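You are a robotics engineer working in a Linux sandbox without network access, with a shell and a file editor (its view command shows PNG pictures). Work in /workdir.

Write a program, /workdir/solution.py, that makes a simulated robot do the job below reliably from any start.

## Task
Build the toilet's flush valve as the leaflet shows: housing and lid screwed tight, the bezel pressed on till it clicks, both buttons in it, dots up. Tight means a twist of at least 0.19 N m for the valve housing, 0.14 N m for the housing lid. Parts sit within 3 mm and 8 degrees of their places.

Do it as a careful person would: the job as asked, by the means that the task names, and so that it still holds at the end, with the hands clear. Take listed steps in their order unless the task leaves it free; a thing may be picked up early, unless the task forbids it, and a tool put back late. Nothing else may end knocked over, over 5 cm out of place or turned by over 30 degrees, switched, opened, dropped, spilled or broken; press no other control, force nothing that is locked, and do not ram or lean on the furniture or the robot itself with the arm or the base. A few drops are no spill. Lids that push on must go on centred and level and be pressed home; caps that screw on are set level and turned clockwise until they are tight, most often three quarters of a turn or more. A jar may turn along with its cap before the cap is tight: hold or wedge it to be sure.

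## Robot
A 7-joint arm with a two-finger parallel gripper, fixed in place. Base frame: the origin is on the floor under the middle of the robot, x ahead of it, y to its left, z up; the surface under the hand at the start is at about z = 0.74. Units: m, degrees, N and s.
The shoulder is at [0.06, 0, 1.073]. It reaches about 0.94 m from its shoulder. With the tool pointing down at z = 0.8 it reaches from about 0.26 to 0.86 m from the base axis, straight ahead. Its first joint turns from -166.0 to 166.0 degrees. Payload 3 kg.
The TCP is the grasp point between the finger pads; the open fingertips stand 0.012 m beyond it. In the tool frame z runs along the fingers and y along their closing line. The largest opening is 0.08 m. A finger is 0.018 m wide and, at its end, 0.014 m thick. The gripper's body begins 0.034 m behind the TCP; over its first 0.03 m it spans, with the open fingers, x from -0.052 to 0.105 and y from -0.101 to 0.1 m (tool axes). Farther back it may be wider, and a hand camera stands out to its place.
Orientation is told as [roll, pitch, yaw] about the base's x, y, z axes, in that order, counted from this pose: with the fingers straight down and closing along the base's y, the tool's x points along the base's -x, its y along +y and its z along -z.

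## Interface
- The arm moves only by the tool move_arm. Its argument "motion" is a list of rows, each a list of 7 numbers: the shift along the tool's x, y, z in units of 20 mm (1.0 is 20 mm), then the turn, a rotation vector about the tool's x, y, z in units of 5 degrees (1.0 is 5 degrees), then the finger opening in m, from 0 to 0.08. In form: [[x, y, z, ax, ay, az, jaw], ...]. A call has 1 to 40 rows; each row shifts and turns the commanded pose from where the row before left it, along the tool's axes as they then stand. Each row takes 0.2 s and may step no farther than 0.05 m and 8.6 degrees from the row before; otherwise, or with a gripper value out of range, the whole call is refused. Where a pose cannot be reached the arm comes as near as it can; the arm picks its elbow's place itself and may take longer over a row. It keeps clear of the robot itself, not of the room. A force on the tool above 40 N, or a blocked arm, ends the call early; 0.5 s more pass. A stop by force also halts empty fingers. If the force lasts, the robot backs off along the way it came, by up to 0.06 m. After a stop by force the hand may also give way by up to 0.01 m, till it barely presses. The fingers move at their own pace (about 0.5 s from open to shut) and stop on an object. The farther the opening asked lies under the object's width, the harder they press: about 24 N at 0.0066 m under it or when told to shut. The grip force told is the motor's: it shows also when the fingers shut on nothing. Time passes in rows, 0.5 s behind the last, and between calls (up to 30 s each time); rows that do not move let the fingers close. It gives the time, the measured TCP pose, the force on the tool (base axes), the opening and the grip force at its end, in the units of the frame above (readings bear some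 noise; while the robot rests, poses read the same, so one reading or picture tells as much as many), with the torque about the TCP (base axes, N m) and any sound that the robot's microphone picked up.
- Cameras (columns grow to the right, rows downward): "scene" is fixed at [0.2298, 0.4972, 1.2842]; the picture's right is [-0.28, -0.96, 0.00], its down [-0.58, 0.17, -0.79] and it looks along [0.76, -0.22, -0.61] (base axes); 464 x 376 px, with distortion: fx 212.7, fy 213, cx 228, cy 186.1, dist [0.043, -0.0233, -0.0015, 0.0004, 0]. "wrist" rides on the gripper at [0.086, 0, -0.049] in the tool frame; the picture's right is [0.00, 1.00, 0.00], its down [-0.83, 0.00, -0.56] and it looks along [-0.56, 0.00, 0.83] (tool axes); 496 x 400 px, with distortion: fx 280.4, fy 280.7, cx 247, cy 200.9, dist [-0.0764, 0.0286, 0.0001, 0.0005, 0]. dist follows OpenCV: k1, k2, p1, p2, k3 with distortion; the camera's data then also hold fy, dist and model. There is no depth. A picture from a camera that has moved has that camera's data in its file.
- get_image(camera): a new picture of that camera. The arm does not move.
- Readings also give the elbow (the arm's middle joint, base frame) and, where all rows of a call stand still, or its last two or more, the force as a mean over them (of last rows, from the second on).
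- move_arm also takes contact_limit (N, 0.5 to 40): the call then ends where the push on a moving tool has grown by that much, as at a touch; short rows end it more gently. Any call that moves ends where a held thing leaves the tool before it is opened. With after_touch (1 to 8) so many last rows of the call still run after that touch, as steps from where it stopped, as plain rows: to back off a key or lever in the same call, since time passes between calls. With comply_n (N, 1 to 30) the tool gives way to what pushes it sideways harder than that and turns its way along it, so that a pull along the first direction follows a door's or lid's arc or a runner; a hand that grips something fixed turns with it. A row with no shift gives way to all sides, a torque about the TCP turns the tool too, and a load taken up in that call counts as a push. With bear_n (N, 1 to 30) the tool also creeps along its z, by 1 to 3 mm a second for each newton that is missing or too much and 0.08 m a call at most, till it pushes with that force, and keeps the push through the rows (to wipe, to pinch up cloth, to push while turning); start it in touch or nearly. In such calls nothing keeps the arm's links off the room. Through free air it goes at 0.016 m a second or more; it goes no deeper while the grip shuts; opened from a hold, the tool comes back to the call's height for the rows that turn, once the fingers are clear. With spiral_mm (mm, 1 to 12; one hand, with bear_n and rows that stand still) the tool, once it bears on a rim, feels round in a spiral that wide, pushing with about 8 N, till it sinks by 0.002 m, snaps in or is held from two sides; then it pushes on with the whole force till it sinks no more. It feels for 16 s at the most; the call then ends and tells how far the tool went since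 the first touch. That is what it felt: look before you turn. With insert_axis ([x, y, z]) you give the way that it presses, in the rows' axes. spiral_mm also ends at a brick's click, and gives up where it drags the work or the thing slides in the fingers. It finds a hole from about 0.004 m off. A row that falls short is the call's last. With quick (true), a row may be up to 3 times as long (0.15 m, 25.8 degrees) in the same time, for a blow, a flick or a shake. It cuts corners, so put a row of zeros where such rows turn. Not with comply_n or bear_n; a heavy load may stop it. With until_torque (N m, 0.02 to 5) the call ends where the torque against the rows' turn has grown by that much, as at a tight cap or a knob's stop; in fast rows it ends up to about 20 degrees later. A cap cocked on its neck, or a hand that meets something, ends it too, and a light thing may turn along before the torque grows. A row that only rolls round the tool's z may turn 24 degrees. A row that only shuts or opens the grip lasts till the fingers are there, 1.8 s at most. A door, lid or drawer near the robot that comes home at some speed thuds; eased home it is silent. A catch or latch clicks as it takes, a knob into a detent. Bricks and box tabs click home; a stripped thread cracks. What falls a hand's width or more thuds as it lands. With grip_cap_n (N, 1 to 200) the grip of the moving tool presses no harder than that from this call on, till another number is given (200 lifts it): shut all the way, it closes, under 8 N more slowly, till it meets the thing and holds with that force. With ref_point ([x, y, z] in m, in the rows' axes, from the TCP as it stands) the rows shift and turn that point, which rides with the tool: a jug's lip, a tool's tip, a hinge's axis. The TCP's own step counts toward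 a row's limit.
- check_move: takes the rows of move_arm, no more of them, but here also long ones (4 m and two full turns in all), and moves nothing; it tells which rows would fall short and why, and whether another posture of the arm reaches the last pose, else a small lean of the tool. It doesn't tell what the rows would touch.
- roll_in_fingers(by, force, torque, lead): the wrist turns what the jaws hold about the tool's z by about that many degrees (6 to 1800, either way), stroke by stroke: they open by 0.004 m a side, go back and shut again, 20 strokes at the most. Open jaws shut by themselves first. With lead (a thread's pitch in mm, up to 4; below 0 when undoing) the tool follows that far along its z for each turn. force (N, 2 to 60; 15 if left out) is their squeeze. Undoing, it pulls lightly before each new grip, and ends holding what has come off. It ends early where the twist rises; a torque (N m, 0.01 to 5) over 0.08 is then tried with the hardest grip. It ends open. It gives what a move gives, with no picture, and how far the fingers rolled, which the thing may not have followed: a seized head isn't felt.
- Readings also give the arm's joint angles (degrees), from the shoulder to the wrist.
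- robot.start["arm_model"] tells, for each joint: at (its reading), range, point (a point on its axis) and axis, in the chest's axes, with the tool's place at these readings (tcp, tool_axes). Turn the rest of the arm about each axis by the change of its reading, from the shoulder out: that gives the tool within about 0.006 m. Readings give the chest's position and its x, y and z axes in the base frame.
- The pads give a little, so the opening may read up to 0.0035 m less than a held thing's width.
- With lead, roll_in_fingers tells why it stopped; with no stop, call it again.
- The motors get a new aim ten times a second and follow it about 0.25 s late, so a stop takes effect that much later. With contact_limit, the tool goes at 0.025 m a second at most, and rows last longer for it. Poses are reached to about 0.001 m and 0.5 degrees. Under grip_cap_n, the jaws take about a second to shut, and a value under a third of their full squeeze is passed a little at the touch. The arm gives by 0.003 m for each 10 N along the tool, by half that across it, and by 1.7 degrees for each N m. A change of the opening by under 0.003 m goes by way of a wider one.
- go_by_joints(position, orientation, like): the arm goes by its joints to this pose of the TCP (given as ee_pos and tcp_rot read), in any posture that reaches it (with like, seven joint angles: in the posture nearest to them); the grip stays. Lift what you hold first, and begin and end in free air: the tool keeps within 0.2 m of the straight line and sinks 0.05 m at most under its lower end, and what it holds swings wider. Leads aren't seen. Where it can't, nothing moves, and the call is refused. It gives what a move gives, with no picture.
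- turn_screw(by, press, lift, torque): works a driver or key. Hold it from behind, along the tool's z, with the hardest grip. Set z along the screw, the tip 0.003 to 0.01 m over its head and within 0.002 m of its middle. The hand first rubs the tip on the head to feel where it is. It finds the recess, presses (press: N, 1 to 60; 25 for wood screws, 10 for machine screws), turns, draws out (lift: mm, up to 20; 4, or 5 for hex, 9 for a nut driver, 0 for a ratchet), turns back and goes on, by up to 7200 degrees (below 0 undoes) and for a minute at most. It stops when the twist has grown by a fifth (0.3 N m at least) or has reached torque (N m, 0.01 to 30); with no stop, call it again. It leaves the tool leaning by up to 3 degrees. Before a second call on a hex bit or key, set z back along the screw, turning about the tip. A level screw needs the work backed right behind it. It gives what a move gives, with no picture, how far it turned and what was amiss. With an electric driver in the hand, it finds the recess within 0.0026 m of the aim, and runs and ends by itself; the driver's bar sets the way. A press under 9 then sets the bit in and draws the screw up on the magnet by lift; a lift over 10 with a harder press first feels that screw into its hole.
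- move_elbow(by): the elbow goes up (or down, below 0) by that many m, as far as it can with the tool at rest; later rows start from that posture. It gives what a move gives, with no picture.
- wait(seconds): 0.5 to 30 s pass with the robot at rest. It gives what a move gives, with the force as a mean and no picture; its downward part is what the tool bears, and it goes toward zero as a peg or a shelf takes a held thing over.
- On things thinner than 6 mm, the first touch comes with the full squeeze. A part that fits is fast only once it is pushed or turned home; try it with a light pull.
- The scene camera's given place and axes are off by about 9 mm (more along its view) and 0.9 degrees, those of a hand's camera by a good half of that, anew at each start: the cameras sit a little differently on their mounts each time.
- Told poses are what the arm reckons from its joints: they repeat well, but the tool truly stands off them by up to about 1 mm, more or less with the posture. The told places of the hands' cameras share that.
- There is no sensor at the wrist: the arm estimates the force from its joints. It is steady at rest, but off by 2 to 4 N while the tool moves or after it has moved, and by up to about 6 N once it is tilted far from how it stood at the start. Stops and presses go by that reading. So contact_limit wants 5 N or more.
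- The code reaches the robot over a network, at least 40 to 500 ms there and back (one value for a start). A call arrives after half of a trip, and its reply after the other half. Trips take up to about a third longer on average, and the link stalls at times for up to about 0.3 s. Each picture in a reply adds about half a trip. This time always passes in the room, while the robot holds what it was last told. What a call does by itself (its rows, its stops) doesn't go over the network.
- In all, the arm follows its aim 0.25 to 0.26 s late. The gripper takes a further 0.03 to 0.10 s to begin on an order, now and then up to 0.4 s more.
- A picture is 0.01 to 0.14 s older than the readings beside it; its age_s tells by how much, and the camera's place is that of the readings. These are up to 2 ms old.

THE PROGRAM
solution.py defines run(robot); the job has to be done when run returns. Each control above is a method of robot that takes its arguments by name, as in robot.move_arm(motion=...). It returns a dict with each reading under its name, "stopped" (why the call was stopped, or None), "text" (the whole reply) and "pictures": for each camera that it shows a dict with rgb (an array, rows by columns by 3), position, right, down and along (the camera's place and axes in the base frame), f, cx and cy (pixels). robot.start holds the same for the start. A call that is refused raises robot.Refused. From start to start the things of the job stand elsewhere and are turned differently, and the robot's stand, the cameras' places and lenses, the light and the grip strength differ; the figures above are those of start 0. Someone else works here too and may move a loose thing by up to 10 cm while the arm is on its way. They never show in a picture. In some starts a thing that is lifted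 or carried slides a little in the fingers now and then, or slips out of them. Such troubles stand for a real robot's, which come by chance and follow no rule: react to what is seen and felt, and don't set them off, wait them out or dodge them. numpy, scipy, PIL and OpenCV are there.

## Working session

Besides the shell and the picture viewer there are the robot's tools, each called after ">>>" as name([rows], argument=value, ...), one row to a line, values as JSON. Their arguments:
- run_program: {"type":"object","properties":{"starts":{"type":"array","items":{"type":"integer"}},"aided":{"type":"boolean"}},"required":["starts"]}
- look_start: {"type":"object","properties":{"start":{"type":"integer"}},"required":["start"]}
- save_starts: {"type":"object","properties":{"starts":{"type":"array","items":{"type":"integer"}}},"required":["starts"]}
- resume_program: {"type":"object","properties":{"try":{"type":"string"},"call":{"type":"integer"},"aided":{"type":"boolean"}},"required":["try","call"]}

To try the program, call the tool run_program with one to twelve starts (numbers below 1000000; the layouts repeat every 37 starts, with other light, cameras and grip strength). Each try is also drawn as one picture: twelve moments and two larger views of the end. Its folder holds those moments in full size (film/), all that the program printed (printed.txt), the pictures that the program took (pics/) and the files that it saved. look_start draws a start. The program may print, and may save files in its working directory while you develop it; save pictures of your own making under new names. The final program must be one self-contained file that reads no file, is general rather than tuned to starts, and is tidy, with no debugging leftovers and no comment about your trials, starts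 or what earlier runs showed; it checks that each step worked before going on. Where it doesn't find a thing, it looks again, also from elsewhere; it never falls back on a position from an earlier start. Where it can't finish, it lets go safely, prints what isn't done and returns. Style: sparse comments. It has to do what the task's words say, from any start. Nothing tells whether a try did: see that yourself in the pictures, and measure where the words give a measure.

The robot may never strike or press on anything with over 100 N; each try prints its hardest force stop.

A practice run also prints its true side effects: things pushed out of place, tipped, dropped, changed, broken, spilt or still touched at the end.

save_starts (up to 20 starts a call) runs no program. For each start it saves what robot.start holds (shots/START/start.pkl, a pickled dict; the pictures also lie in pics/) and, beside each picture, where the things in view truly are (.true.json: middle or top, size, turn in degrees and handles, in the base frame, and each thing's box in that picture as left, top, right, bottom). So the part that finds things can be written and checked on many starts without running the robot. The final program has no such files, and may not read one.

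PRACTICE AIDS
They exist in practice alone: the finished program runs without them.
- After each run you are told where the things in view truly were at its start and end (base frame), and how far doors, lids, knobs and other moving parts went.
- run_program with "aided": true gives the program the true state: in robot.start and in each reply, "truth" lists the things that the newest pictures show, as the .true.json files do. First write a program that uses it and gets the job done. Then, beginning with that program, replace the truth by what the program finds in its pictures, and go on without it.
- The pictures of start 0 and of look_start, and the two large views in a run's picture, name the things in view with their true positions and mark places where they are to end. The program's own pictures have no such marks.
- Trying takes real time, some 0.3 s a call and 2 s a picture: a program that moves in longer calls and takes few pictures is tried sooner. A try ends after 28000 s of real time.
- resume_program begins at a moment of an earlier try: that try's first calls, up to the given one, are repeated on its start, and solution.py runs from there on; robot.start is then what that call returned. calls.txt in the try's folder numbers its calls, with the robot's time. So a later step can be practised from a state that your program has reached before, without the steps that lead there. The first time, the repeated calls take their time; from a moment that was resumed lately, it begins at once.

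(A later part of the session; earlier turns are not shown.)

```bash
cd /workdir; cat src/e_fit.py src/f_find.py src/g_arm.py
```

```text
def behind_fingers(view, points):
    x, y, z = np.moveaxis((points - view.tcp) @ view.tool, -1, 0)
    out = np.abs(y) - view.gap / 2
    return (np.abs(x) < 11) & (z < 13.5) & (out > np.clip(-9 - z, 0, 30) / 4 - 0.5) & (out < 20 - z / 3)


def in_sight(view, points, things):
    rays = points[:, None] + unit(view.pose()[0] - points)[:, None] * np.geomspace(1.2, 170, 46)[:, None]
    hidden = behind_fingers(view, rays).any(1) | (sample(view.frame, view.project(points)[None])[0] < 1)
    for name, pose in things:
        local = (rays - pose[:3]) @ part_axes(pose)
        for solid in SHAPES[name]:
            hidden |= solid.inside(local).any(1)
    return ~hidden


def visible_edges(view, names, pose, others):
    """Edge points and tangents, in their own frame, that the view can see of the named shapes."""
    eye, axes = view.pose()[0], part_axes(pose)
    pieces = [edge for name in names for solid in SHAPES[name] for edge in solid.edges((eye - pose[:3]) @ axes)]
    points, tangents = (np.concatenate(column) for column in zip(*pieces))
    shown = in_sight(view, placed(points, pose), [(name, pose) for name in names] + list(others))
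    return points[shown], tangents[shown]


def discount(view, names, pose, others):
    """Keeps the edges of a known thing from counting as evidence for anything else."""
    points, tangents = visible_edges(view, names, pose, others)
    strokes = view.project(placed(np.stack([points - 3 * tangents, points + 3 * tangents], 1), pose))
    cv2.polylines(view.unexplained, np.int32(strokes.round()), False, 0, 5)


def edge_evidence(view, points, tangents, pose, steps, reach):
    """How edge-like the picture is across each edge point, and how each step moves that point."""
    def pixels(local, trial):
        return view.project(placed(local, trial))

    uv = pixels(points, pose)
    along = unit(pixels(points + 0.2 * tangents, pose) - uv)
    across = along[:, ::-1] * (1, -1)
    spots = uv[:, None] + np.arange(-reach, reach + 0.1, 0.5)[:, None] * across[:, None]
    colour = sum(sample(view.smooth, spots + shift * along[:, None]) for shift in (-1.2, 0, 1.2)) / 3
    slope = np.linalg.norm(np.gradient(colour, 0.5, axis=1), axis=2) * sample(view.unexplained, spots)
    scale = 0.08 * (colour.mean((1, 2))[:, None] + 40)
    moves = np.array([((pixels(points, pose + 0.1 * step) - uv) * across).sum(1) / 0.1 for step in steps]).T
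    return slope / scale, moves


def nearest_peaks(slope, expected):
    """For each row the offset (pixels) and weight of the likeliest edge near the expected one."""
    middle, left, right = slope[:, 1:-1], slope[:, :-2], slope[:, 2:]
    offsets = (np.arange(middle.shape[1]) - (middle.shape[1] - 1) / 2) / 2
    offsets = offsets + np.clip((left - right) / (left + right - 2 * middle - 1e-6), -1, 1) / 4
    weight = middle ** 2 / (1 + middle ** 2) * (middle >= left) * (middle > right)
    best = (weight * np.exp(-((offsets - expected[:, None]) / 1.5) ** 2)).argmax(1)
    rows = np.arange(len(slope))
    return offsets[rows, best], weight[rows, best]


def fit(names, pose, views, slack, others=(), search=(), pivot=0.0):
    """Lays the shapes' edges on those in the pictures; returns the pose and the share of edges matched.

    slack is how far the pose may be off (along and across its yaw, up, and in its three angles, which turn
    about the height pivot on its axis), and search lists which of these to scan over that range first.
    """
    pose, slack, steps, total = np.array(pose, float), np.array(slack) + 1e-4, np.eye(6), np.zeros(6)
    steps[:3, :3] = turn("z", pose[3]).T
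    steps[3, :3] = -np.radians(pivot) * np.cross(UP, part_axes(pose)[:, 2])
    steps[4, :3] = -np.radians(pivot) * turn("z", pose[3]) @ turn("y", pose[4])[:, 0]
    for scan in [search] * bool(search) + [()] * 3:
        edges = [(view, *visible_edges(view, names, pose + total @ steps, others)) for view in views]
        found = [edge_evidence(*edge, pose + total @ steps, steps, 40 if scan else 5)
                 for edge in edges if len(edge[1]) > 15]
        if not found:
            return pose, 0.0
        slope, moves = (np.concatenate(column) for column in zip(*found))
        change = best_shift(slope, moves, slack, scan) if scan else np.zeros(6)
        for _ in range(0 if scan else 4):
            offset, weight = nearest_peaks(slope, moves @ change)
            weight = weight / (1 + ((offset - moves @ change) / 0.7) ** 2) ** 2
            change = np.linalg.solve(moves.T * weight @ moves + np.diag(slack ** -2),
                                     moves.T * weight @ offset - total / slack ** 2)
        total += change
    return pose + total @ steps, float(weight.mean())


def best_shift(slope, moves, slack, scan):
    few = slice(None, None, len(slope) // 400 + 1)
    strength, moves = slope[few] / (1 + slope[few]), moves[few]
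    strength = strength - cv2.blur(strength, (15, 1))
    counts = np.clip(slack * np.abs(moves).mean(0) * 1.5, 2, 24 if len(scan) < 3 else 10).astype(int)
    lines = [np.linspace(-1, 1, 2 * counts[k] + 1) * slack[k] if k in scan else [0.0] for k in range(6)]
    shifts = np.stack(np.meshgrid(*lines), -1).reshape(-1, 6)
    columns = np.clip(2 * shifts @ moves.T + slope.shape[1] / 2, 0, slope.shape[1] - 1).astype(int)
    return shifts[strength[np.arange(len(strength)), columns].sum(1).argmax()]


# Rings that each part fills: colour ("-" for any other), height, inner and outer radius, share expected.
LOOKS = {
    "washer": [("red", 8, 8, 19, 1), ("-red", 4, 27, 33, 1)],
    "tube": [("white", 88, 6.5, 10, 0.9), ("-white", 88, 0, 4, 0.9), ("white", 5, 12, 18, 0.8)],
    "blue": [("blue", 30, 13, 19, 1), ("blue", 3, 14, 19, 0.7), ("-blue", 15, 31, 37, 1)],
    "green": [("green", 20, 13, 18, 1), ("green", 3, 14, 17, 0.7), ("-green", 10, 27, 33, 1)],
    "housing": [("white", 92, 22.5, 26, 0.9), ("-white", 92, 0, 19, 0.6), ("grey", 45, 24, 27, 0.8),
                ("grey", 5, 22, 26, 0.8)],
    "lid": [("dark", 34, 0, 15, 0.9), ("dark", 15, 17, 28, 1), ("dark", 2, 17, 28, 1), ("-dark", 8, 37, 44, 1)],
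    "bezel": [("grey", 33, 0, 26, 1), ("dark", 30, 0, 20, 0.3), ("-dark", 33, 24, 27, 0.9), ("-grey", 33, 31, 37, 0.9)],
    "small": [("green", 26, 0, 3, 0.6), ("-green", 26, 6, 12, 1), ("grey", 26, 5, 8, 0.5)],
    "large": [("blue", 26, 2, 9, 0.25), ("-blue", 26, 11, 20, 1), ("grey", 26, 9, 12, 0.7)],
}
COLOUR = dict(washer="red", tube="grey", blue="blue", green="green", housing="grey", lid="dark", bezel="grey",
              small="grey", large="grey")
# Coloured points that tell a part's top from its foot.
MARKS = dict(small=("green", lifted(circle(1.5, 6), 26.2)),
             large=("blue", lifted(np.r_[circle(1.5, 3, (0, -5.5)), circle(1.5, 3, (0, 5.5))], 26.2)),
             housing=("white", lifted(circle(25.8, 24), 86)))
LEAFLET_WIDTH, LEAFLET_DEPTH, LEAFLET_HEIGHT, LEAFLET_LEAN = 420, 195, 265, 25


def ramp(value, low, high):
    return np.clip((value - low) / (high - low), 0, 1)


def colours(view, wood):
    """How much each pixel is of each colour, judged against the tones of the table's wood."""
    light, warmth, green = np.moveaxis(view.tones - np.float32(wood), -1, 0)
    found = {"red": ramp(-green, 0.15, 0.3) * ramp(warmth, 0.2, 0.45),
             "blue": ramp(-warmth, 0.55, 0.95), "green": ramp(green, 0.1, 0.3),
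             "wood": ramp(np.abs(warmth), 0.22, 0.14) * ramp(np.abs(green), 0.1, 0.05)}
    found["grey"] = ramp(-warmth, 0.08, 0.22) * ramp(-warmth, 0.95, 0.65) * (1 - found["green"])
    found["white"] = found["grey"] * ramp(light, -0.1, 0.2)
    found["dark"] = found["grey"] * ramp(-light, 0.3, 0.6)
    return found


def likeness(name, views, wood, grid, floor):
    """For each place of the grid, how much it looks like the part standing at that height."""
    total, count = 0, 0
    for view in views:
        painted, score, clear = colours(view, wood), 1, 1
        for colour, height, inner, outer, share in LOOKS[name] + [("wood", 0, RADIUS[name] + 5, RADIUS[name] + 15, 0.5)]:
            uv = grid.pixels(view, floor + height)
            image = 1 - painted[colour[1:]] if colour[0] == "-" else painted[colour]
            seen = grid.ring_mean(sample(view.clear, uv), inner, outer)
            filled = grid.ring_mean(sample(image * view.clear, uv), inner, outer) / (seen + 0.01) / share
            score, clear = score * np.minimum(filled, 0.9 + 0.1 * filled), np.minimum(clear, seen)
        weight = ramp(clear, 0.5, 0.9)
        total, count = total + weight * score, count + weight
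    return total / (count + 0.2)


def nearest_views(views, place, count):
    showing = [view for view in views if sample(view.clear, view.project(place + np.outer([0, 30], UP))[None]).min() > 0]
    return sorted(showing, key=lambda view: np.linalg.norm(view.told_at - place))[:count]


def fit_standing(name, place, views, others=()):
    """The pose of a part that stands near the place, turned any way, and how well it fits."""
    pose, match = upright(place), 0.0
    if name not in BUTTONS:
        pose, match = fit([name], pose, views, (9, 9, 0, 0, 0, 0), others, (0, 1))
    if name in ORIENTED:
        tries = [fit([name], upright(pose[:3], spin), views, (2, 2, 0, 0, 0, 12), others, (0, 1, 5))
                 for spin in range(0, 360, 24)]
        pose, match = max(tries, key=second_of)
    return pose, match


def locate(name, views, wood, grid, floor, allowed):
    """The pose of the part if the views show it standing on the table, else None."""
    best, most = None, 0.16
    for score, xy in grid.peaks(likeness(name, views, wood, grid, floor) * allowed, 3, 25):
        if 0.7 * score > most:
            place = np.r_[xy, floor]
            pose, match = fit_standing(name, place, nearest_views(views, place, 3))
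            if score * match > most and match > 0.25:
                best, most = pose, score * match
    return best


def traces(name, views, wood, grid, floor, known, plate):
    """Middles of the patches of the part's colour that no known thing accounts for, the largest first."""
    total, count = 0, 0
    for view in views:
        free = view.clear * (1 - np.max([view.covered(points) for points in known], axis=0))
        own, pale = colours(view, wood)[COLOUR[name]] * free, view.covered(plate) * free > 0
        if pale.any():
            tones = view.tones[pale]
            own[pale] *= ramp(np.linalg.norm(tones - np.median(tones, axis=0), axis=1), 0.1, 0.25)
        uv = grid.pixels(view, floor + min(RADIUS[name], HEIGHT[name] / 2))
        total, count = total + sample(own, uv), count + sample(free, uv)
    share = blur(total / (count + 0.3), 3 / grid.step)
    _, _, stats, middles = cv2.connectedComponentsWithStats(np.uint8(share > 0.45))
    areas = stats[:, cv2.CC_STAT_AREA] * grid.step ** 2
    return [np.r_[grid.xy[0, 0] + grid.step * middles[k], floor] for k in np.argsort(-areas)
            if 80 < areas[k] < 4 * RADIUS[name] * (HEIGHT[name] + RADIUS[name])]


def mark_evidence(name, pose, views, painted, others):
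    """Above zero where the part's marks show at its top, below zero where they show at its foot."""
    colour, points = MARKS[name]
    evidence = 0.0
    for sign, end in ((1, points), (-1, points * (1, 1, -1) + HEIGHT[name] * UP)):
        spots = placed(end, pose)
        shown = np.array([in_sight(view, spots, [(name, pose), *others]) for view in views])
        seen = np.array([sample(paint[colour], view.project(spots)[None])[0] for view, paint in zip(views, painted)])
        evidence += sign * (seen[shown] - 0.25).sum() / (shown.sum() + 2)
    return evidence


def fit_fallen(name, places, views, wood, others):
    """How well, and in which pose, a part at rest near one of the places fits the views.

    Several places mean ground of several heights, on which the part may also lean.
    """
    painted, pivot = [colours(view, wood) for view in views], HEIGHT[name] / 2

    def rated(pose, slack, scan):
        pose, match = fit([name], pose, views, slack, others, scan, pivot)
        return match + (0.2 * mark_evidence(name, pose, views, painted, others) if name in MARKS else 0), match, pose

    def best(tries, count):
        return sorted(tries, key=first_of, reverse=True)[:count]

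    tries = best([rated(resting(name, place, yaw, tilt), (max(8, HEIGHT[name] / 3), 8, 0, 10, 0, 0), (0, 1, 3))
                  for place in places for tilt in (0, *TIPPED[name])
                  for yaw in range(0, 360, 20 if tilt % 180 or name in ORIENTED else 360)], 6)
    tries = best(tries + [rated(pose, (3, 3, 0, 4, 0, 0), (0, 1)) for _, _, pose in tries], 6)
    if len(places) > 1:
        leaning = tries + [(0, 0, resting(name, place + 6 * UP, yaw, tilt)) for place in places[:-1]
                           for yaw in range(0, 360, 45) for tilt in (15, 35) if HEIGHT[name] < 40]
        for slack, scan in (((4, 4, 9, 5, 16, 0), (0, 2, 4)), ((5, 5, 2, 12, 4, 0), (0, 1, 3))) * 2:
            leaning = best([rated(pose, slack, scan) for _, _, pose in leaning], 8)
        tries = best(tries + [found for found in leaning if found[0] > 1.15 * tries[0][0]], 1)
    _, match, pose = tries[0]
    return match, pose if is_tipped(pose) else upright(pose[:3], pose[3] + pose[5])


def seen_as(colour, views, wood, grid, floor):
    """For each view, how much each place of the grid is of the colour, and whether it shows at all."""
    pixels = [grid.pixels(view, floor) for view in views]
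    return (np.array([sample(colours(view, wood)[colour] * view.clear, uv) for view, uv in zip(views, pixels)]),
            np.array([sample(view.clear, uv) for view, uv in zip(views, pixels)]))


def locate_leaflet(views, wood, base):
    """The middle of the leaflet's lower edge and the way that it leans: (x, y, heading)."""
    grid = Grid(base, 640, 4.0)
    bare, shown = seen_as("wood", views, wood, grid, base[2])
    bare, shown = bare.max(0), shown.max(0)
    paper = seen_as("white", views, wood, grid, base[2])[0].max(0) * (1 - bare)
    offsets = 4.0 * np.dstack(np.mgrid[-66:67, -66:67][::-1])
    best = (0.9, None)
    for facing in np.arange(-80, 81, 2) + azimuth(base):
        back, aside = offsets @ towards(facing)[:2], np.abs(offsets @ towards(facing + 90)[:2]) - LEAFLET_WIDTH / 2
        face = (back > 0) & (back < 40) & (aside < 0)
        around = (back > -30) & (back < 40) & (aside < 40) & ~face
        score = cv2.filter2D(paper - bare, -1, np.float32(face / face.sum() - around / around.sum()))
        value, xy = grid.peaks(score * grid.within(base, 420), 1, 1)[0]
        best = max(best, (value, np.r_[xy, facing]), key=first_of)
    return best[1]


class Arm:
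    """Moves the tool, in the frame in which the hand camera's place is told."""

    def __init__(self, robot):
        self.robot = robot
        self.mount = np.zeros(6)
        self.offset = np.zeros(3)
        self.jaw = OPEN
        self.heard, self.idle_twists = [], []
        self.note(robot.start)
        self.sync()

    def note(self, reply):
        self.reply = reply
        self.gap = 1000 * reply["finger_gap"]
        self.heard += [line for line in reply.get("text", "").splitlines() if line.startswith("heard")]
        if self.jaw > 0:
            self.idle_twists.append(reply["torque"][2])
        return reply

    def twist(self):
        """The torque about the vertical, less what it reads with the fingers open."""
        return self.reply["torque"][2] - np.median(self.idle_twists[-30:])

    def measured(self):
        return 1000 * np.array(self.reply["ee_pos"]) - self.offset

    def sync(self, position=None, axes=None):
        if position is None:
            position = self.measured()
            axes = Rotation.from_euler("xyz", self.reply["tcp_rot"], degrees=True).as_matrix() @ tool_axes(0, 0)
        rough = azimuth(position) - self.reply["joint angles"][6]
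        yaw = rough + wrap(heading(axes[:, 1]) - 90 - rough)
        tilt = np.degrees(np.arctan2(-axes[:, 2] @ towards(yaw), -axes[2, 2]))
        self.pose, self.axes = np.r_[position, yaw, tilt], axes

    def rows(self, poses, speed):
        rows, pose, axes = [], self.pose, self.axes
        for goal in poses:
            span = goal - pose
            count = int(max(np.linalg.norm(span[:3]) / (0.2 * speed), np.hypot(*span[3:]) / 8) + 1)
            for k in range(1, count + 1):
                new = tool_axes(*(pose + span * k / count)[3:])
                spin = np.degrees(Rotation.from_matrix(axes.T @ new).as_rotvec())
                parts = int(np.linalg.norm(spin) / 8.5 + 1)
                row = np.r_[span[:3] @ axes / 20 / count / parts, spin / 5 / parts, self.jaw / 1000]
                rows += [row.tolist()] * parts
                axes = new
            pose = goal
        return rows

    def move(self, *poses, speed=200, **options):
        """Goes through the poses; tells whether it got to the last one."""
        poses = [np.array(pose, float) for pose in poses]
        rows = self.rows(poses, speed)
        for first in range(0, len(rows), 40):
            reply = self.note(self.robot.move_arm(motion=rows[first:first + 40], **options))
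            if reply["stopped"] or "out of reach" in reply["text"]:
                self.sync()
                if reply["stopped"] or first + 40 < len(rows):
                    return False
                return np.linalg.norm(self.pose - poses[-1]) < 3
        self.pose, self.axes = poses[-1], tool_axes(*poses[-1][3:])
        return True

    def raise_elbow(self):
        if arm_points(self.pose)[2][2] > 1000 * self.reply["elbow"][2] + 15:
            self.note(self.robot.move_elbow(by=0.3))

    def is_twisted(self):
        joints = self.reply["joint angles"]
        return abs(joints[0] - azimuth(self.pose)) > 80 or abs(joints[4]) > 115 or "at its end" in self.reply["text"]

    def untwist(self):
        """Rises well over everything and returns to the posture of the start."""
        facing = float(azimuth(self.pose))
        home = polar(500, facing) + 430 * UP
        self.move(np.r_[self.pose[:2], max(self.pose[2], TABLE + 280), self.pose[3:]])
        self.move(np.r_[home, self.pose[3:]])
        if self.pose[2] > TABLE + 360:
            with suppress(self.robot.Refused):
                self.note(self.robot.go_by_joints(position=(home / 1000).tolist(), orientation=[0, 0, facing],
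                                                  like=[facing, *self.robot.start["joint angles"][1:]]))
                self.sync()

    def stay(self, rows=1, **options):
        return self.note(self.robot.move_arm(motion=[[0.0] * 6 + [self.jaw / 1000]] * rows, **options))

    def grip(self, opening, cap=200):
        self.jaw = float(min(opening, OPEN))
        self.stay(3 if cap == 200 else 7, grip_cap_n=cap)

    def look(self):
        self.stay()
        view = View(self.robot.get_image(camera="wrist")["pictures"]["wrist"], self.mount, self.gap)
        self.offset += self.measured() - view.tcp
        self.sync(view.tcp, view.tool)
        return view


def viewpoint(target, distance, yaw, tilt):
    """The tool pose from which the camera has the target in its middle."""
    return np.r_[target - tool_axes(yaw, tilt) @ (CAMERA_AT + distance * CAMERA_AXES[:, 2]), yaw, tilt]
```

```bash
cd /workdir; cat src/h_plan.py src/i_bench.py
```

```text
def held_pose(hold, tool):
    """Where a part is that sits in the fingers as hold says, when the tool is at that pose."""
    return np.r_[tool[:3] + tool_axes(*tool[3:]) @ hold[:3], tool[3], tool[4] + hold[4], hold[5]]


def hold_of(part, tool):
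    """How a part sits in the fingers; its pose must be told from the tool's yaw."""
    return np.r_[(part[:3] - tool[:3]) @ tool_axes(*tool[3:]), 0, part[4] - tool[4], part[5]]


def tool_for(hold, place, yaw):
    """The tool pose that stands the held part upright at the place."""
    return np.r_[place - tool_axes(yaw, -hold[4]) @ hold[:3], yaw, -hold[4]]


def hand_depth(tilt):
    """How far over a surface the TCP has to stay for the hand to clear it."""
    corners = np.array([(-9, 12, 1.5), (9, 12, 1.5), (-52, -45, 3.5), (77, -34, 3.5), (97, -50, 3.5), (106, -60, 3.5)])
    return (corners @ (-np.sin(np.radians(tilt)), np.cos(np.radians(tilt)), 1)).max()


def tool_to_rest(name, hold, place, yaw, tilt):
    """The tool pose that has the held part as low over the place as it and the hand allow."""
    part = held_pose(hold, np.r_[0, 0, 0, yaw, tilt])
    return np.r_[place - np.r_[middle_of(name, part)[:2], min(bottom_of(name, part), -hand_depth(tilt))], yaw, tilt]


def release_tilt(name, hold, aim):
    """A cost, and the tool's tilt at which to let a held part go so that it comes to rest tilted by aim."""
    exact, leeway, rated = wrap(aim - hold[4]), 25 if aim else STEADY[name], [(np.inf, -hold[4])]
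    for tilt in np.arange(exact % 3 - 60, 72, 3):
        drop = max(0, hand_depth(tilt) + bottom_of(name, held_pose(hold, np.r_[0, 0, 0, 0, tilt])))
        if abs(tilt - exact) < leeway and drop < 7:
            rated.append((10 * abs(tilt - exact) / leeway + drop + abs(tilt) / 20, tilt))
    return min(rated)


def raised(pose, by):
    return pose + by * np.eye(len(pose))[2]


def yaws(place, wanted=None):
    """The tool's yaws that the wrist allows at a place: a spread, or those that equal the wanted one."""
    low, high = azimuth(place) + YAW_RANGE
    if wanted is None:
        return list(azimuth(place) + np.arange(-100, 195, 5))
    return [yaw for yaw in [low + (wanted - low) % 360] if yaw < high]


def arm_points(tool):
    """Flange, wrist and raised elbow, and the wrist's axis, which points to the arm's left."""
    way = tool_axes(*tool[3:])[:, 2]
    flange = tool[:3] - WRIST_BACK * way
    inward = back = unit(SHOULDER - flange)
    for _ in range(3):
        aside = unit(back - (back @ way) * way)
        aside *= np.sign(aside @ inward)
        wrist = flange + WRIST_ASIDE * aside
        span, out = np.linalg.norm(wrist - SHOULDER), unit(wrist - SHOULDER)
        ahead = min((UPPER_ARM ** 2 - FOREARM ** 2 + span ** 2) / (2 * span), UPPER_ARM)
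        rise, up = np.sqrt(max(UPPER_ARM ** 2 - ahead ** 2, 0)), unit(UP - out[2] * out)
        back = unit((ahead - span + ELBOW_CRANK * rise) * out + (rise + ELBOW_CRANK * (span - ahead)) * up)
    return flange, wrist, SHOULDER + ahead * out + rise * up, np.cross(way, aside)


def spare_reach(tool):
    """How far the arm is from its full stretch; below zero also where the wrist would end or flip over."""
    (_, wrist, elbow, left), axes = arm_points(tool), tool_axes(*tool[3:])
    span, rough = np.linalg.norm(wrist - SHOULDER), tool[3] - azimuth(tool)
    roll = rough + wrap(heading(left @ axes) - 90 - rough)
    bend = axes[:, 2] @ np.cross(unit(elbow - wrist), towards(azimuth(wrist) + 90))
    if not YAW_RANGE[0] - 4 < roll < YAW_RANGE[1] + 4:
        return -1.0
    spare = min(UPPER_ARM + FOREARM - 3 - span, span - 215)
    if abs(tool[4]) > 16 and bend < 0.3:
        return min(spare, 1.0 if abs(tool[4]) < 34 and bend > 0 else -1.0)
    return spare


def clearance(tool, gap, points, floor, load=None):
    """The least distance from the hand, the arm and a held (name, hold) to the points, and from the arm to the table."""
    axes = tool_axes(*tool[3:])
    local = (points - tool[:3]) @ axes
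    local[:, 1] = np.abs(local[:, 1])
    boxes = [((-20, 0, -160), (20, 102, -34)), ((-28, 0, -160), (28, 55, -60)), ((-52, 0, -88), (0, 17, -43)),
             ((0, 0, -100), (106, 15, -34)), ((-10, gap / 2, -9), (10, gap / 2 + 17, 12)),
             ((-11, gap / 2, -36), (11, gap / 2 + 32, -9))]
    distances = [np.linalg.norm(local - np.clip(local, *box), axis=1).min() for box in boxes]
    flange, wrist, elbow, left = arm_points(tool)
    for start, end, radius in ((tool[:3] - 135 * axes[:, 2], flange - 45 * axes[:, 2], 58), (flange, wrist, 60),
                               (wrist, elbow, 70), (wrist + 85 * left, 0.6 * wrist + 0.4 * elbow + 50 * left, 62)):
        share = np.clip((points - start) @ (end - start) / np.sum((end - start) ** 2), 0, 1)
        distances += [np.linalg.norm(points - start - np.outer(share, end - start), axis=1).min() - radius,
                      min(start[2], end[2]) - radius - floor]
    if load:
        name, part = load[0], held_pose(load[1], tool)
        x, y, z = ((points - part[:3]) @ part_axes(part)).T
        distances.append(np.hypot(np.maximum(np.hypot(x, y) - RADIUS[name], 0), z - np.clip(z, 0, HEIGHT[name])).min())
    return min(distances)


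def lowest(tool, load=None):
    """The height of the lowest point of the hand and a held (name, hold)."""
    return min(tool[2] - hand_depth(tool[4]), bottom_of(load[0], held_pose(load[1], tool)) if load else np.inf)


def poses_along(corners):
    for start, end in zip(corners, corners[1:]):
        steps = int(max(np.linalg.norm(end[:3] - start[:3]) / 15, np.abs(end[3:] - start[3:]).max() / 7)) + 1
        yield from np.linspace(start, end, steps + 1)[1:]


def routes(start, goal, floor):
    """Ways from one tool pose to another, the low and short ones first."""
    def at(pose, z):
        return np.r_[pose[:2], z, pose[3:]]

    way, top = goal[:2] - start[:2], max(start[2], goal[2])
    for low in np.arange(start[2], goal[2] - 30, 30):
        for before in (80, 120, 160):
            foot = np.r_[goal[:2] - before * unit(way), low, goal[3:]]
            if np.linalg.norm(way) > before:
                yield [at(start, low), foot, at(foot, goal[2]), goal]
    for z in np.arange(top, max(top + 1, floor + 330), 30):
        first, last = at(start, z), at(goal, z)
        hub = np.r_[polar(540, azimuth(first + last - SHOULDER[[0, 1, 2, 0, 0]]))[:2], z]
        yield [first, last, goal]
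        yield [first, np.r_[hub, start[3:]], np.r_[hub, goal[3:]], last, goal]


def shortened(path, passable):
    """The corners after the first that the path cannot do without."""
    if len(path) < 2:
        return []
    k = next(k for k in range(len(path) - 1, 0, -1) if k == 1 or passable([path[0], path[k]]))
    return [path[k]] + shortened(path[k:], passable)


def detour(start, goal, passable):
    """A route found by growing trees of random steps from both of its ends, or None."""
    chance, trees = np.random.default_rng(0), ([[start]], [[goal]])
    for k in range(400):
        grown, other = trees[k % 2], trees[1 - k % 2]
        path = grown[chance.integers(len(grown))]
        step = path[-1] + chance.normal(size=5) * (60, 60, 45, 30, 12)
        if -35 < step[4] < 55 and passable([path[-1], step]):
            grown.append(path + [step])
            nearest = min(other, key=lambda branch: np.linalg.norm((branch[-1] - step) * (1, 1, 1, 2, 4)))
            if passable([step, nearest[-1]]):
                route = grown[-1] + nearest[::-1]
                return shortened(route[::-1] if k % 2 else route, passable)
    return None


# Heights of each part's foot over the table: where it meets the valve, where it is let go, where it ends.
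HEIGHTS = dict(washer=(85, 41, 30), tube=(85, 38, 38), blue=(126, 66, 43), green=(126, 76, 73),
               housing=(126, 26, 20), lid=(126, 106.8, 100), bezel=(134, 121, 121), small=(155, 139, 139),
               large=(165, 139, 139))
ORDER = list(HEIGHTS)


class Bench:
    """Knows where things are, looks for them and moves the arm among them."""

    def __init__(self, robot):
        self.robot, self.arm = robot, Arm(robot)
        self.floor, self.wood, self.base, self.leaflet = TABLE, None, None, None
        self.table, self.bare = None, None
        self.loose, self.built, self.load = {}, {}, None

    def seat(self, name):
        bezel = self.built.get("bezel") if name in BUTTONS else None
        place, spin = (self.base[:3], self.base[5] - 90) if bezel is None else (bezel[:3], bezel[5])
        if name in BUTTONS:
            place = place + BUTTONS[name][0] * towards(spin)
        return upright(np.r_[place[:2], self.floor + HEIGHTS[name][2]], spin)

    def on_valve(self, pose):
        return np.linalg.norm(pose[:2] - self.base[:2]) < 25 and not is_tipped(pose)

    def around(self, *but):
        return [("base", self.base)] + [entry for entry in self.built.items() if entry[0] not in but]

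    def overview(self, middle):
        near = [viewpoint(polar(500, middle + aside), 380, middle + 2 * aside, 20) for aside in (38, 0, -38)]
        far = [viewpoint(polar(750, middle + aside), 380, middle + aside, 12) for aside in (-30, 0, 30)]
        beyond = [viewpoint(polar(770, middle + aside), 380, middle + aside + 180, 25) for aside in (30, 0, -30)]
        return near + far + beyond

    def outskirts(self, middle):
        return [viewpoint(polar(radius, middle + aside), 370, middle + aside + yaw, 22)
                for radius, yaw, asides in ((430, 0, (-75, -50, -20, 20, 50, 75)), (660, 90, (60, 35, 12, -12, -35, -60)))
                for aside in asides]

    def tour(self, poses):
        views = []
        for pose in poses:
            if self.leaflet is None:
                self.arm.move(pose)
            elif not self.travel(pose):
                continue
            views.append(self.arm.look())
        return views

    def base_in(self, views):
        score, xy = max((found for view in views for found in base_candidates(view)), key=first_of)
        return np.r_[xy, self.floor] if score > 0.28 else None

    def survey(self):
        arm, pictures = self.arm, self.robot.start["pictures"]
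        base = self.base_in([View(pictures["scene"]), View(pictures["wrist"], gap=arm.gap)])
        arm.look()
        arm.move(np.r_[arm.pose[:2], max(arm.pose[2], TABLE + 290), arm.pose[3:]])
        middle = azimuth(arm.pose if base is None else base)
        views = self.tour(self.overview(middle))
        base = self.base_in(views)
        if base is None:
            views += self.tour(self.outskirts(middle))
            base = self.base_in(views)
        if base is None:
            raise Trouble("the base plate is not to be seen")
        arm.move(viewpoint(base, 380, azimuth(base) + 175, 20))
        close = self.tour([viewpoint(base + 15 * UP, distance, azimuth(base) + yaw, tilt)
                           for distance, yaw, tilt in ((280, 175, 10), (240, 90, 15), (220, 0, 0), (240, -90, 15))])
        views += close
        self.floor = base[2] = calibrate(views, base) or TABLE
        self.wood = np.median(np.concatenate([view.tones[wood_mask(view) > 0] for view in views]), axis=0)
        self.base, match = fit(["base"], upright(base), close, (14, 14, 0, 0, 0, 0), search=(0, 1))
        if match < 0.3:
            raise Trouble("the base plate is not seen clearly")
        self.base = max((fit(["base", "plate"], upright(self.base[:3], spin), close, (1, 1, 0, 0, 0, 6), search=(5,))
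                         for spin in azimuth(base) + np.arange(-84, 90, 12)), key=second_of)[0]
        self.leaflet = locate_leaflet(views, self.wood, base)
        if self.leaflet is None:
            self.leaflet = np.r_[(base + 170 * towards(self.base[5]))[:2], self.base[5]]
        self.table = Grid(polar(550, azimuth(base)), 700, 2.0)
        self.bare = seen_as("wood", views, self.wood, self.table, self.floor)[0].max(0)
        self.notice(LOOKS, views, self.table)

    def in_field(self, xy):
        """Which places are in reach and not under the leaflet."""
        back, aside = np.moveaxis((xy - self.leaflet[:2]) @ turn("z", self.leaflet[2])[:2, :2], -1, 0)
        radius = np.linalg.norm(xy - SHOULDER[:2], axis=-1)
        return ((back < 0) | (np.abs(aside) > LEAFLET_WIDTH / 2)) & (radius > 290) & (radius < 950)

    def standing(self):
        return [name for name, pose in self.loose.items() if not is_tipped(pose) and pose[2] < self.floor + 3]

    def notice(self, names, views, grid):
        """Notes where the views show the named parts standing, and returns those that they show."""
        allowed = self.in_field(grid.xy) & ~grid.within(self.base, 70)
        found = {name: locate(name, views, self.wood, grid, self.floor, allowed) for name in names}
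        found = {name: pose for name, pose in found.items() if pose is not None}
        self.loose.update(found)
        return found

    def leads(self, name, views, grid):
        """Places at which the views show something like the part; the washer's red tells it even on other things."""
        known = self.clouds() + [placed(lug.skin(), self.base) for lug in SHAPES["plate"][1:]]
        known = self.clouds(*SHAPES) if name == "washer" else known
        places = traces(name, views, self.wood, grid, self.floor, known, placed(SKIN["plate"], self.base))
        return [place for place in places
                if self.in_field(place[:2]) and self.bare[self.table.within(place, 110)].mean() > 0.3]

    def levels(self, name, place):
        """The place, and over it the tops of the things that a part there may lie or lean on."""
        reach, (x, y, _) = max(RADIUS[name], HEIGHT[name] / 2) + 5, (place - self.base[:3]) @ part_axes(self.base)
        tops = [PLATE] * int(max(abs(x), abs(y)) < 65 + reach)
        if name == "washer":
            tops += [HEIGHTS[name][2]] * int(np.hypot(x, y) < 55)
            tops += [HEIGHT[other] for other, pose in self.loose.items()
                     if np.linalg.norm(pose[:2] - place[:2]) < RADIUS[other] + reach]
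        return [place] + [place + top * UP for top in tops if place[2] < self.floor + 1]

    def make_out(self, name, place, views):
        """How well, and in which pose, the part fits what the views show at the place."""
        if len(views) < 2:
            return 0.0, None
        for view in views:
            discount(view, ["base", "plate"], self.base, self.built.items())
        others = self.around() + list(self.loose.items())
        return fit_fallen(name, self.levels(name, place), views, self.wood, others)

    def study(self, name, place, earlier=()):
        """Looks at a place from all sides; if the part is there, notes how it lies."""
        self.loose.pop(name, None)
        first, views = azimuth(place) - 90, []
        for yaw in sorted(first + np.arange(0, 360, 90), reverse=bool(self.arm.pose[3] > first + 135)):
            for distance, tilt in ((240, -5), (290, 0), (330, 15)):
                if self.travel(viewpoint(place + 15 * UP, distance, yaw, tilt)):
                    views.append(self.arm.look())
                    break
        views += nearest_views(earlier, place, max(0, 3 - len(views)))
        leads = self.leads(name, views, Grid(place, 120, 1.0)) if views and place[2] < self.floor + 1 else []
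        leads = [lead for lead in leads if np.linalg.norm(lead - place) < 70][:1]
        match, pose = max((self.make_out(name, spot, views) for spot in leads + [place]), key=first_of)
        if match > (0.15 if leads else 0.24):
            self.loose[name] = pose
        return name in self.loose

    def inspect(self, name):
        """Looks at the valve from two sides; returns the part's pose if it is on it, else None."""
        seat, views = self.seat(name), []
        first = np.clip(self.arm.pose[3], *(azimuth(seat) + YAW_RANGE))
        for yaw in (first, first + (100 if first < azimuth(seat) + 45 else -100)):
            views += self.tour([np.r_[seat[:2], self.over(name), yaw, 0]])
        others, oriented = self.around(name), name in ORIENTED
        for height in np.arange(seat[2], self.floor + HEIGHTS[name][0] + 5, 20):
            pose, match = fit([name], np.r_[seat[:2], height, seat[3:]], views, (1.5, 1.5, 12, 0, 0, 8 * oriented),
                              others, (2, 5)[:1 + oriented])
            if name in BUTTONS:
                dots = mark_evidence(name, pose, views, [colours(view, self.wood) for view in views], others)
                match = match + 0.1 if dots > 0.1 else 0
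            if match > 0.29:
                return pose
        return None

    def over(self, name):
        """A height at which the hand is clear of the valve with that part on it."""
        return self.floor + max(HEIGHTS[name][0], HEIGHTS[name][2] + HEIGHT[name]) + 35

    def search(self, name, near):
        """Looks for a part: about where it was, on the valve, over the table, then farther out."""
        self.loose.pop(name, None)
        spot = polar(np.clip(np.linalg.norm(near[:2] - SHOULDER[:2]), 420, 760), azimuth(near))
        close = [viewpoint(spot, 380, azimuth(spot) + yaw, 22) for yaw in (0, 90, 180)]
        for poses in (close, self.overview(azimuth(self.base)), self.outskirts(azimuth(self.base))):
            views = self.tour(poses)
            if not views:
                continue
            self.notice(self.standing(), views, self.table)
            places = self.leads(name, views, self.table)[:4]
            if name in self.notice([name], views, self.table):
                seen = self.loose.pop(name)[:3]
                places = [seen] + [place for place in places if np.linalg.norm(place - seen) > 20]
            rated = [self.make_out(name, place, nearest_views(views, place, 3)) for place in places]
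            for match, pose in sorted(rated, key=first_of, reverse=True):
                if match > (0 if name == "washer" else 0.15):
                    if self.study(name, np.r_[middle_of(name, pose)[:2], self.floor], views):
                        return
            if poses is close and set(self.built) == set(ORDER[:ORDER.index(name)]):
                pose = self.inspect(name)
                if pose is not None:
                    self.loose[name] = pose
                    return
        if name not in BUTTONS or "bezel" not in self.built or not self.study(name, placed(34 * UP, self.built["bezel"])):
            raise Lost(f"the {name} is not to be found")

    def clouds(self, *but):
        """Points on the leaflet, the valve and the parts, thing by thing."""
        aside, up = np.mgrid[-1:1:36j, 0:LEAFLET_HEIGHT:22j].reshape(2, -1)
        face = np.c_[up * np.tan(np.radians(LEAFLET_LEAN)) - 5, aside * (LEAFLET_WIDTH / 2 + 5), up]
        prop = np.c_[LEAFLET_DEPTH - face[:, 0] / 2, face[:, 1:]][::2]
        things = {"base": self.base, **self.loose, **self.built}
        return ([placed(np.r_[face, prop], upright(np.r_[self.leaflet[:2], self.floor], self.leaflet[2]))]
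                + [placed(SKIN[name], pose) for name, pose in things.items() if name not in but])

    def obstacles(self, *but):
        plate = np.r_[lifted(np.mgrid[-65:66:6.5, -65:66:6.5].reshape(2, -1).T, PLATE - 4.5),
                      lifted(np.mgrid[-12:13:6, -85:86:6.8].reshape(2, -1).T, 3)]
        return np.concatenate([placed(plate, self.base)] + self.clouds(*but))

    def way_to(self, goal):
        """A route that keeps clear of everything known, or None."""
        arm, points = self.arm, self.obstacles()

        def room(pose):
            return clearance(pose, arm.gap, points, self.floor, self.load)

        def passable(corners):
            return all(spare_reach(pose) > reach and lowest(pose, self.load) > level and room(pose) > margin
                       for pose in poses_along(corners))

        if room(goal) <= 0 or spare_reach(goal) <= 0:
            return None
        margin = min(15, room(arm.pose) - 1, room(goal) - 1)
        reach = min(0, spare_reach(arm.pose) - 1)
        level = min(self.floor + 10, lowest(arm.pose, self.load) - 1, lowest(goal, self.load) - 1)
        plain = (route for route in routes(arm.pose, goal, self.floor) if passable([arm.pose] + route))
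        return next(plain, None) or detour(arm.pose, goal, passable)

    def travel(self, goal):
        """Moves to a pose; tells whether the tool got there."""
        for _ in range(2):
            if self.arm.is_twisted():
                self.arm.untwist()
            route = self.way_to(goal)
            if route and self.arm.move(*route, speed=150 if self.load else 220):
                self.arm.raise_elbow()
                return True
            if not self.arm.is_twisted():
                break
        return False
```

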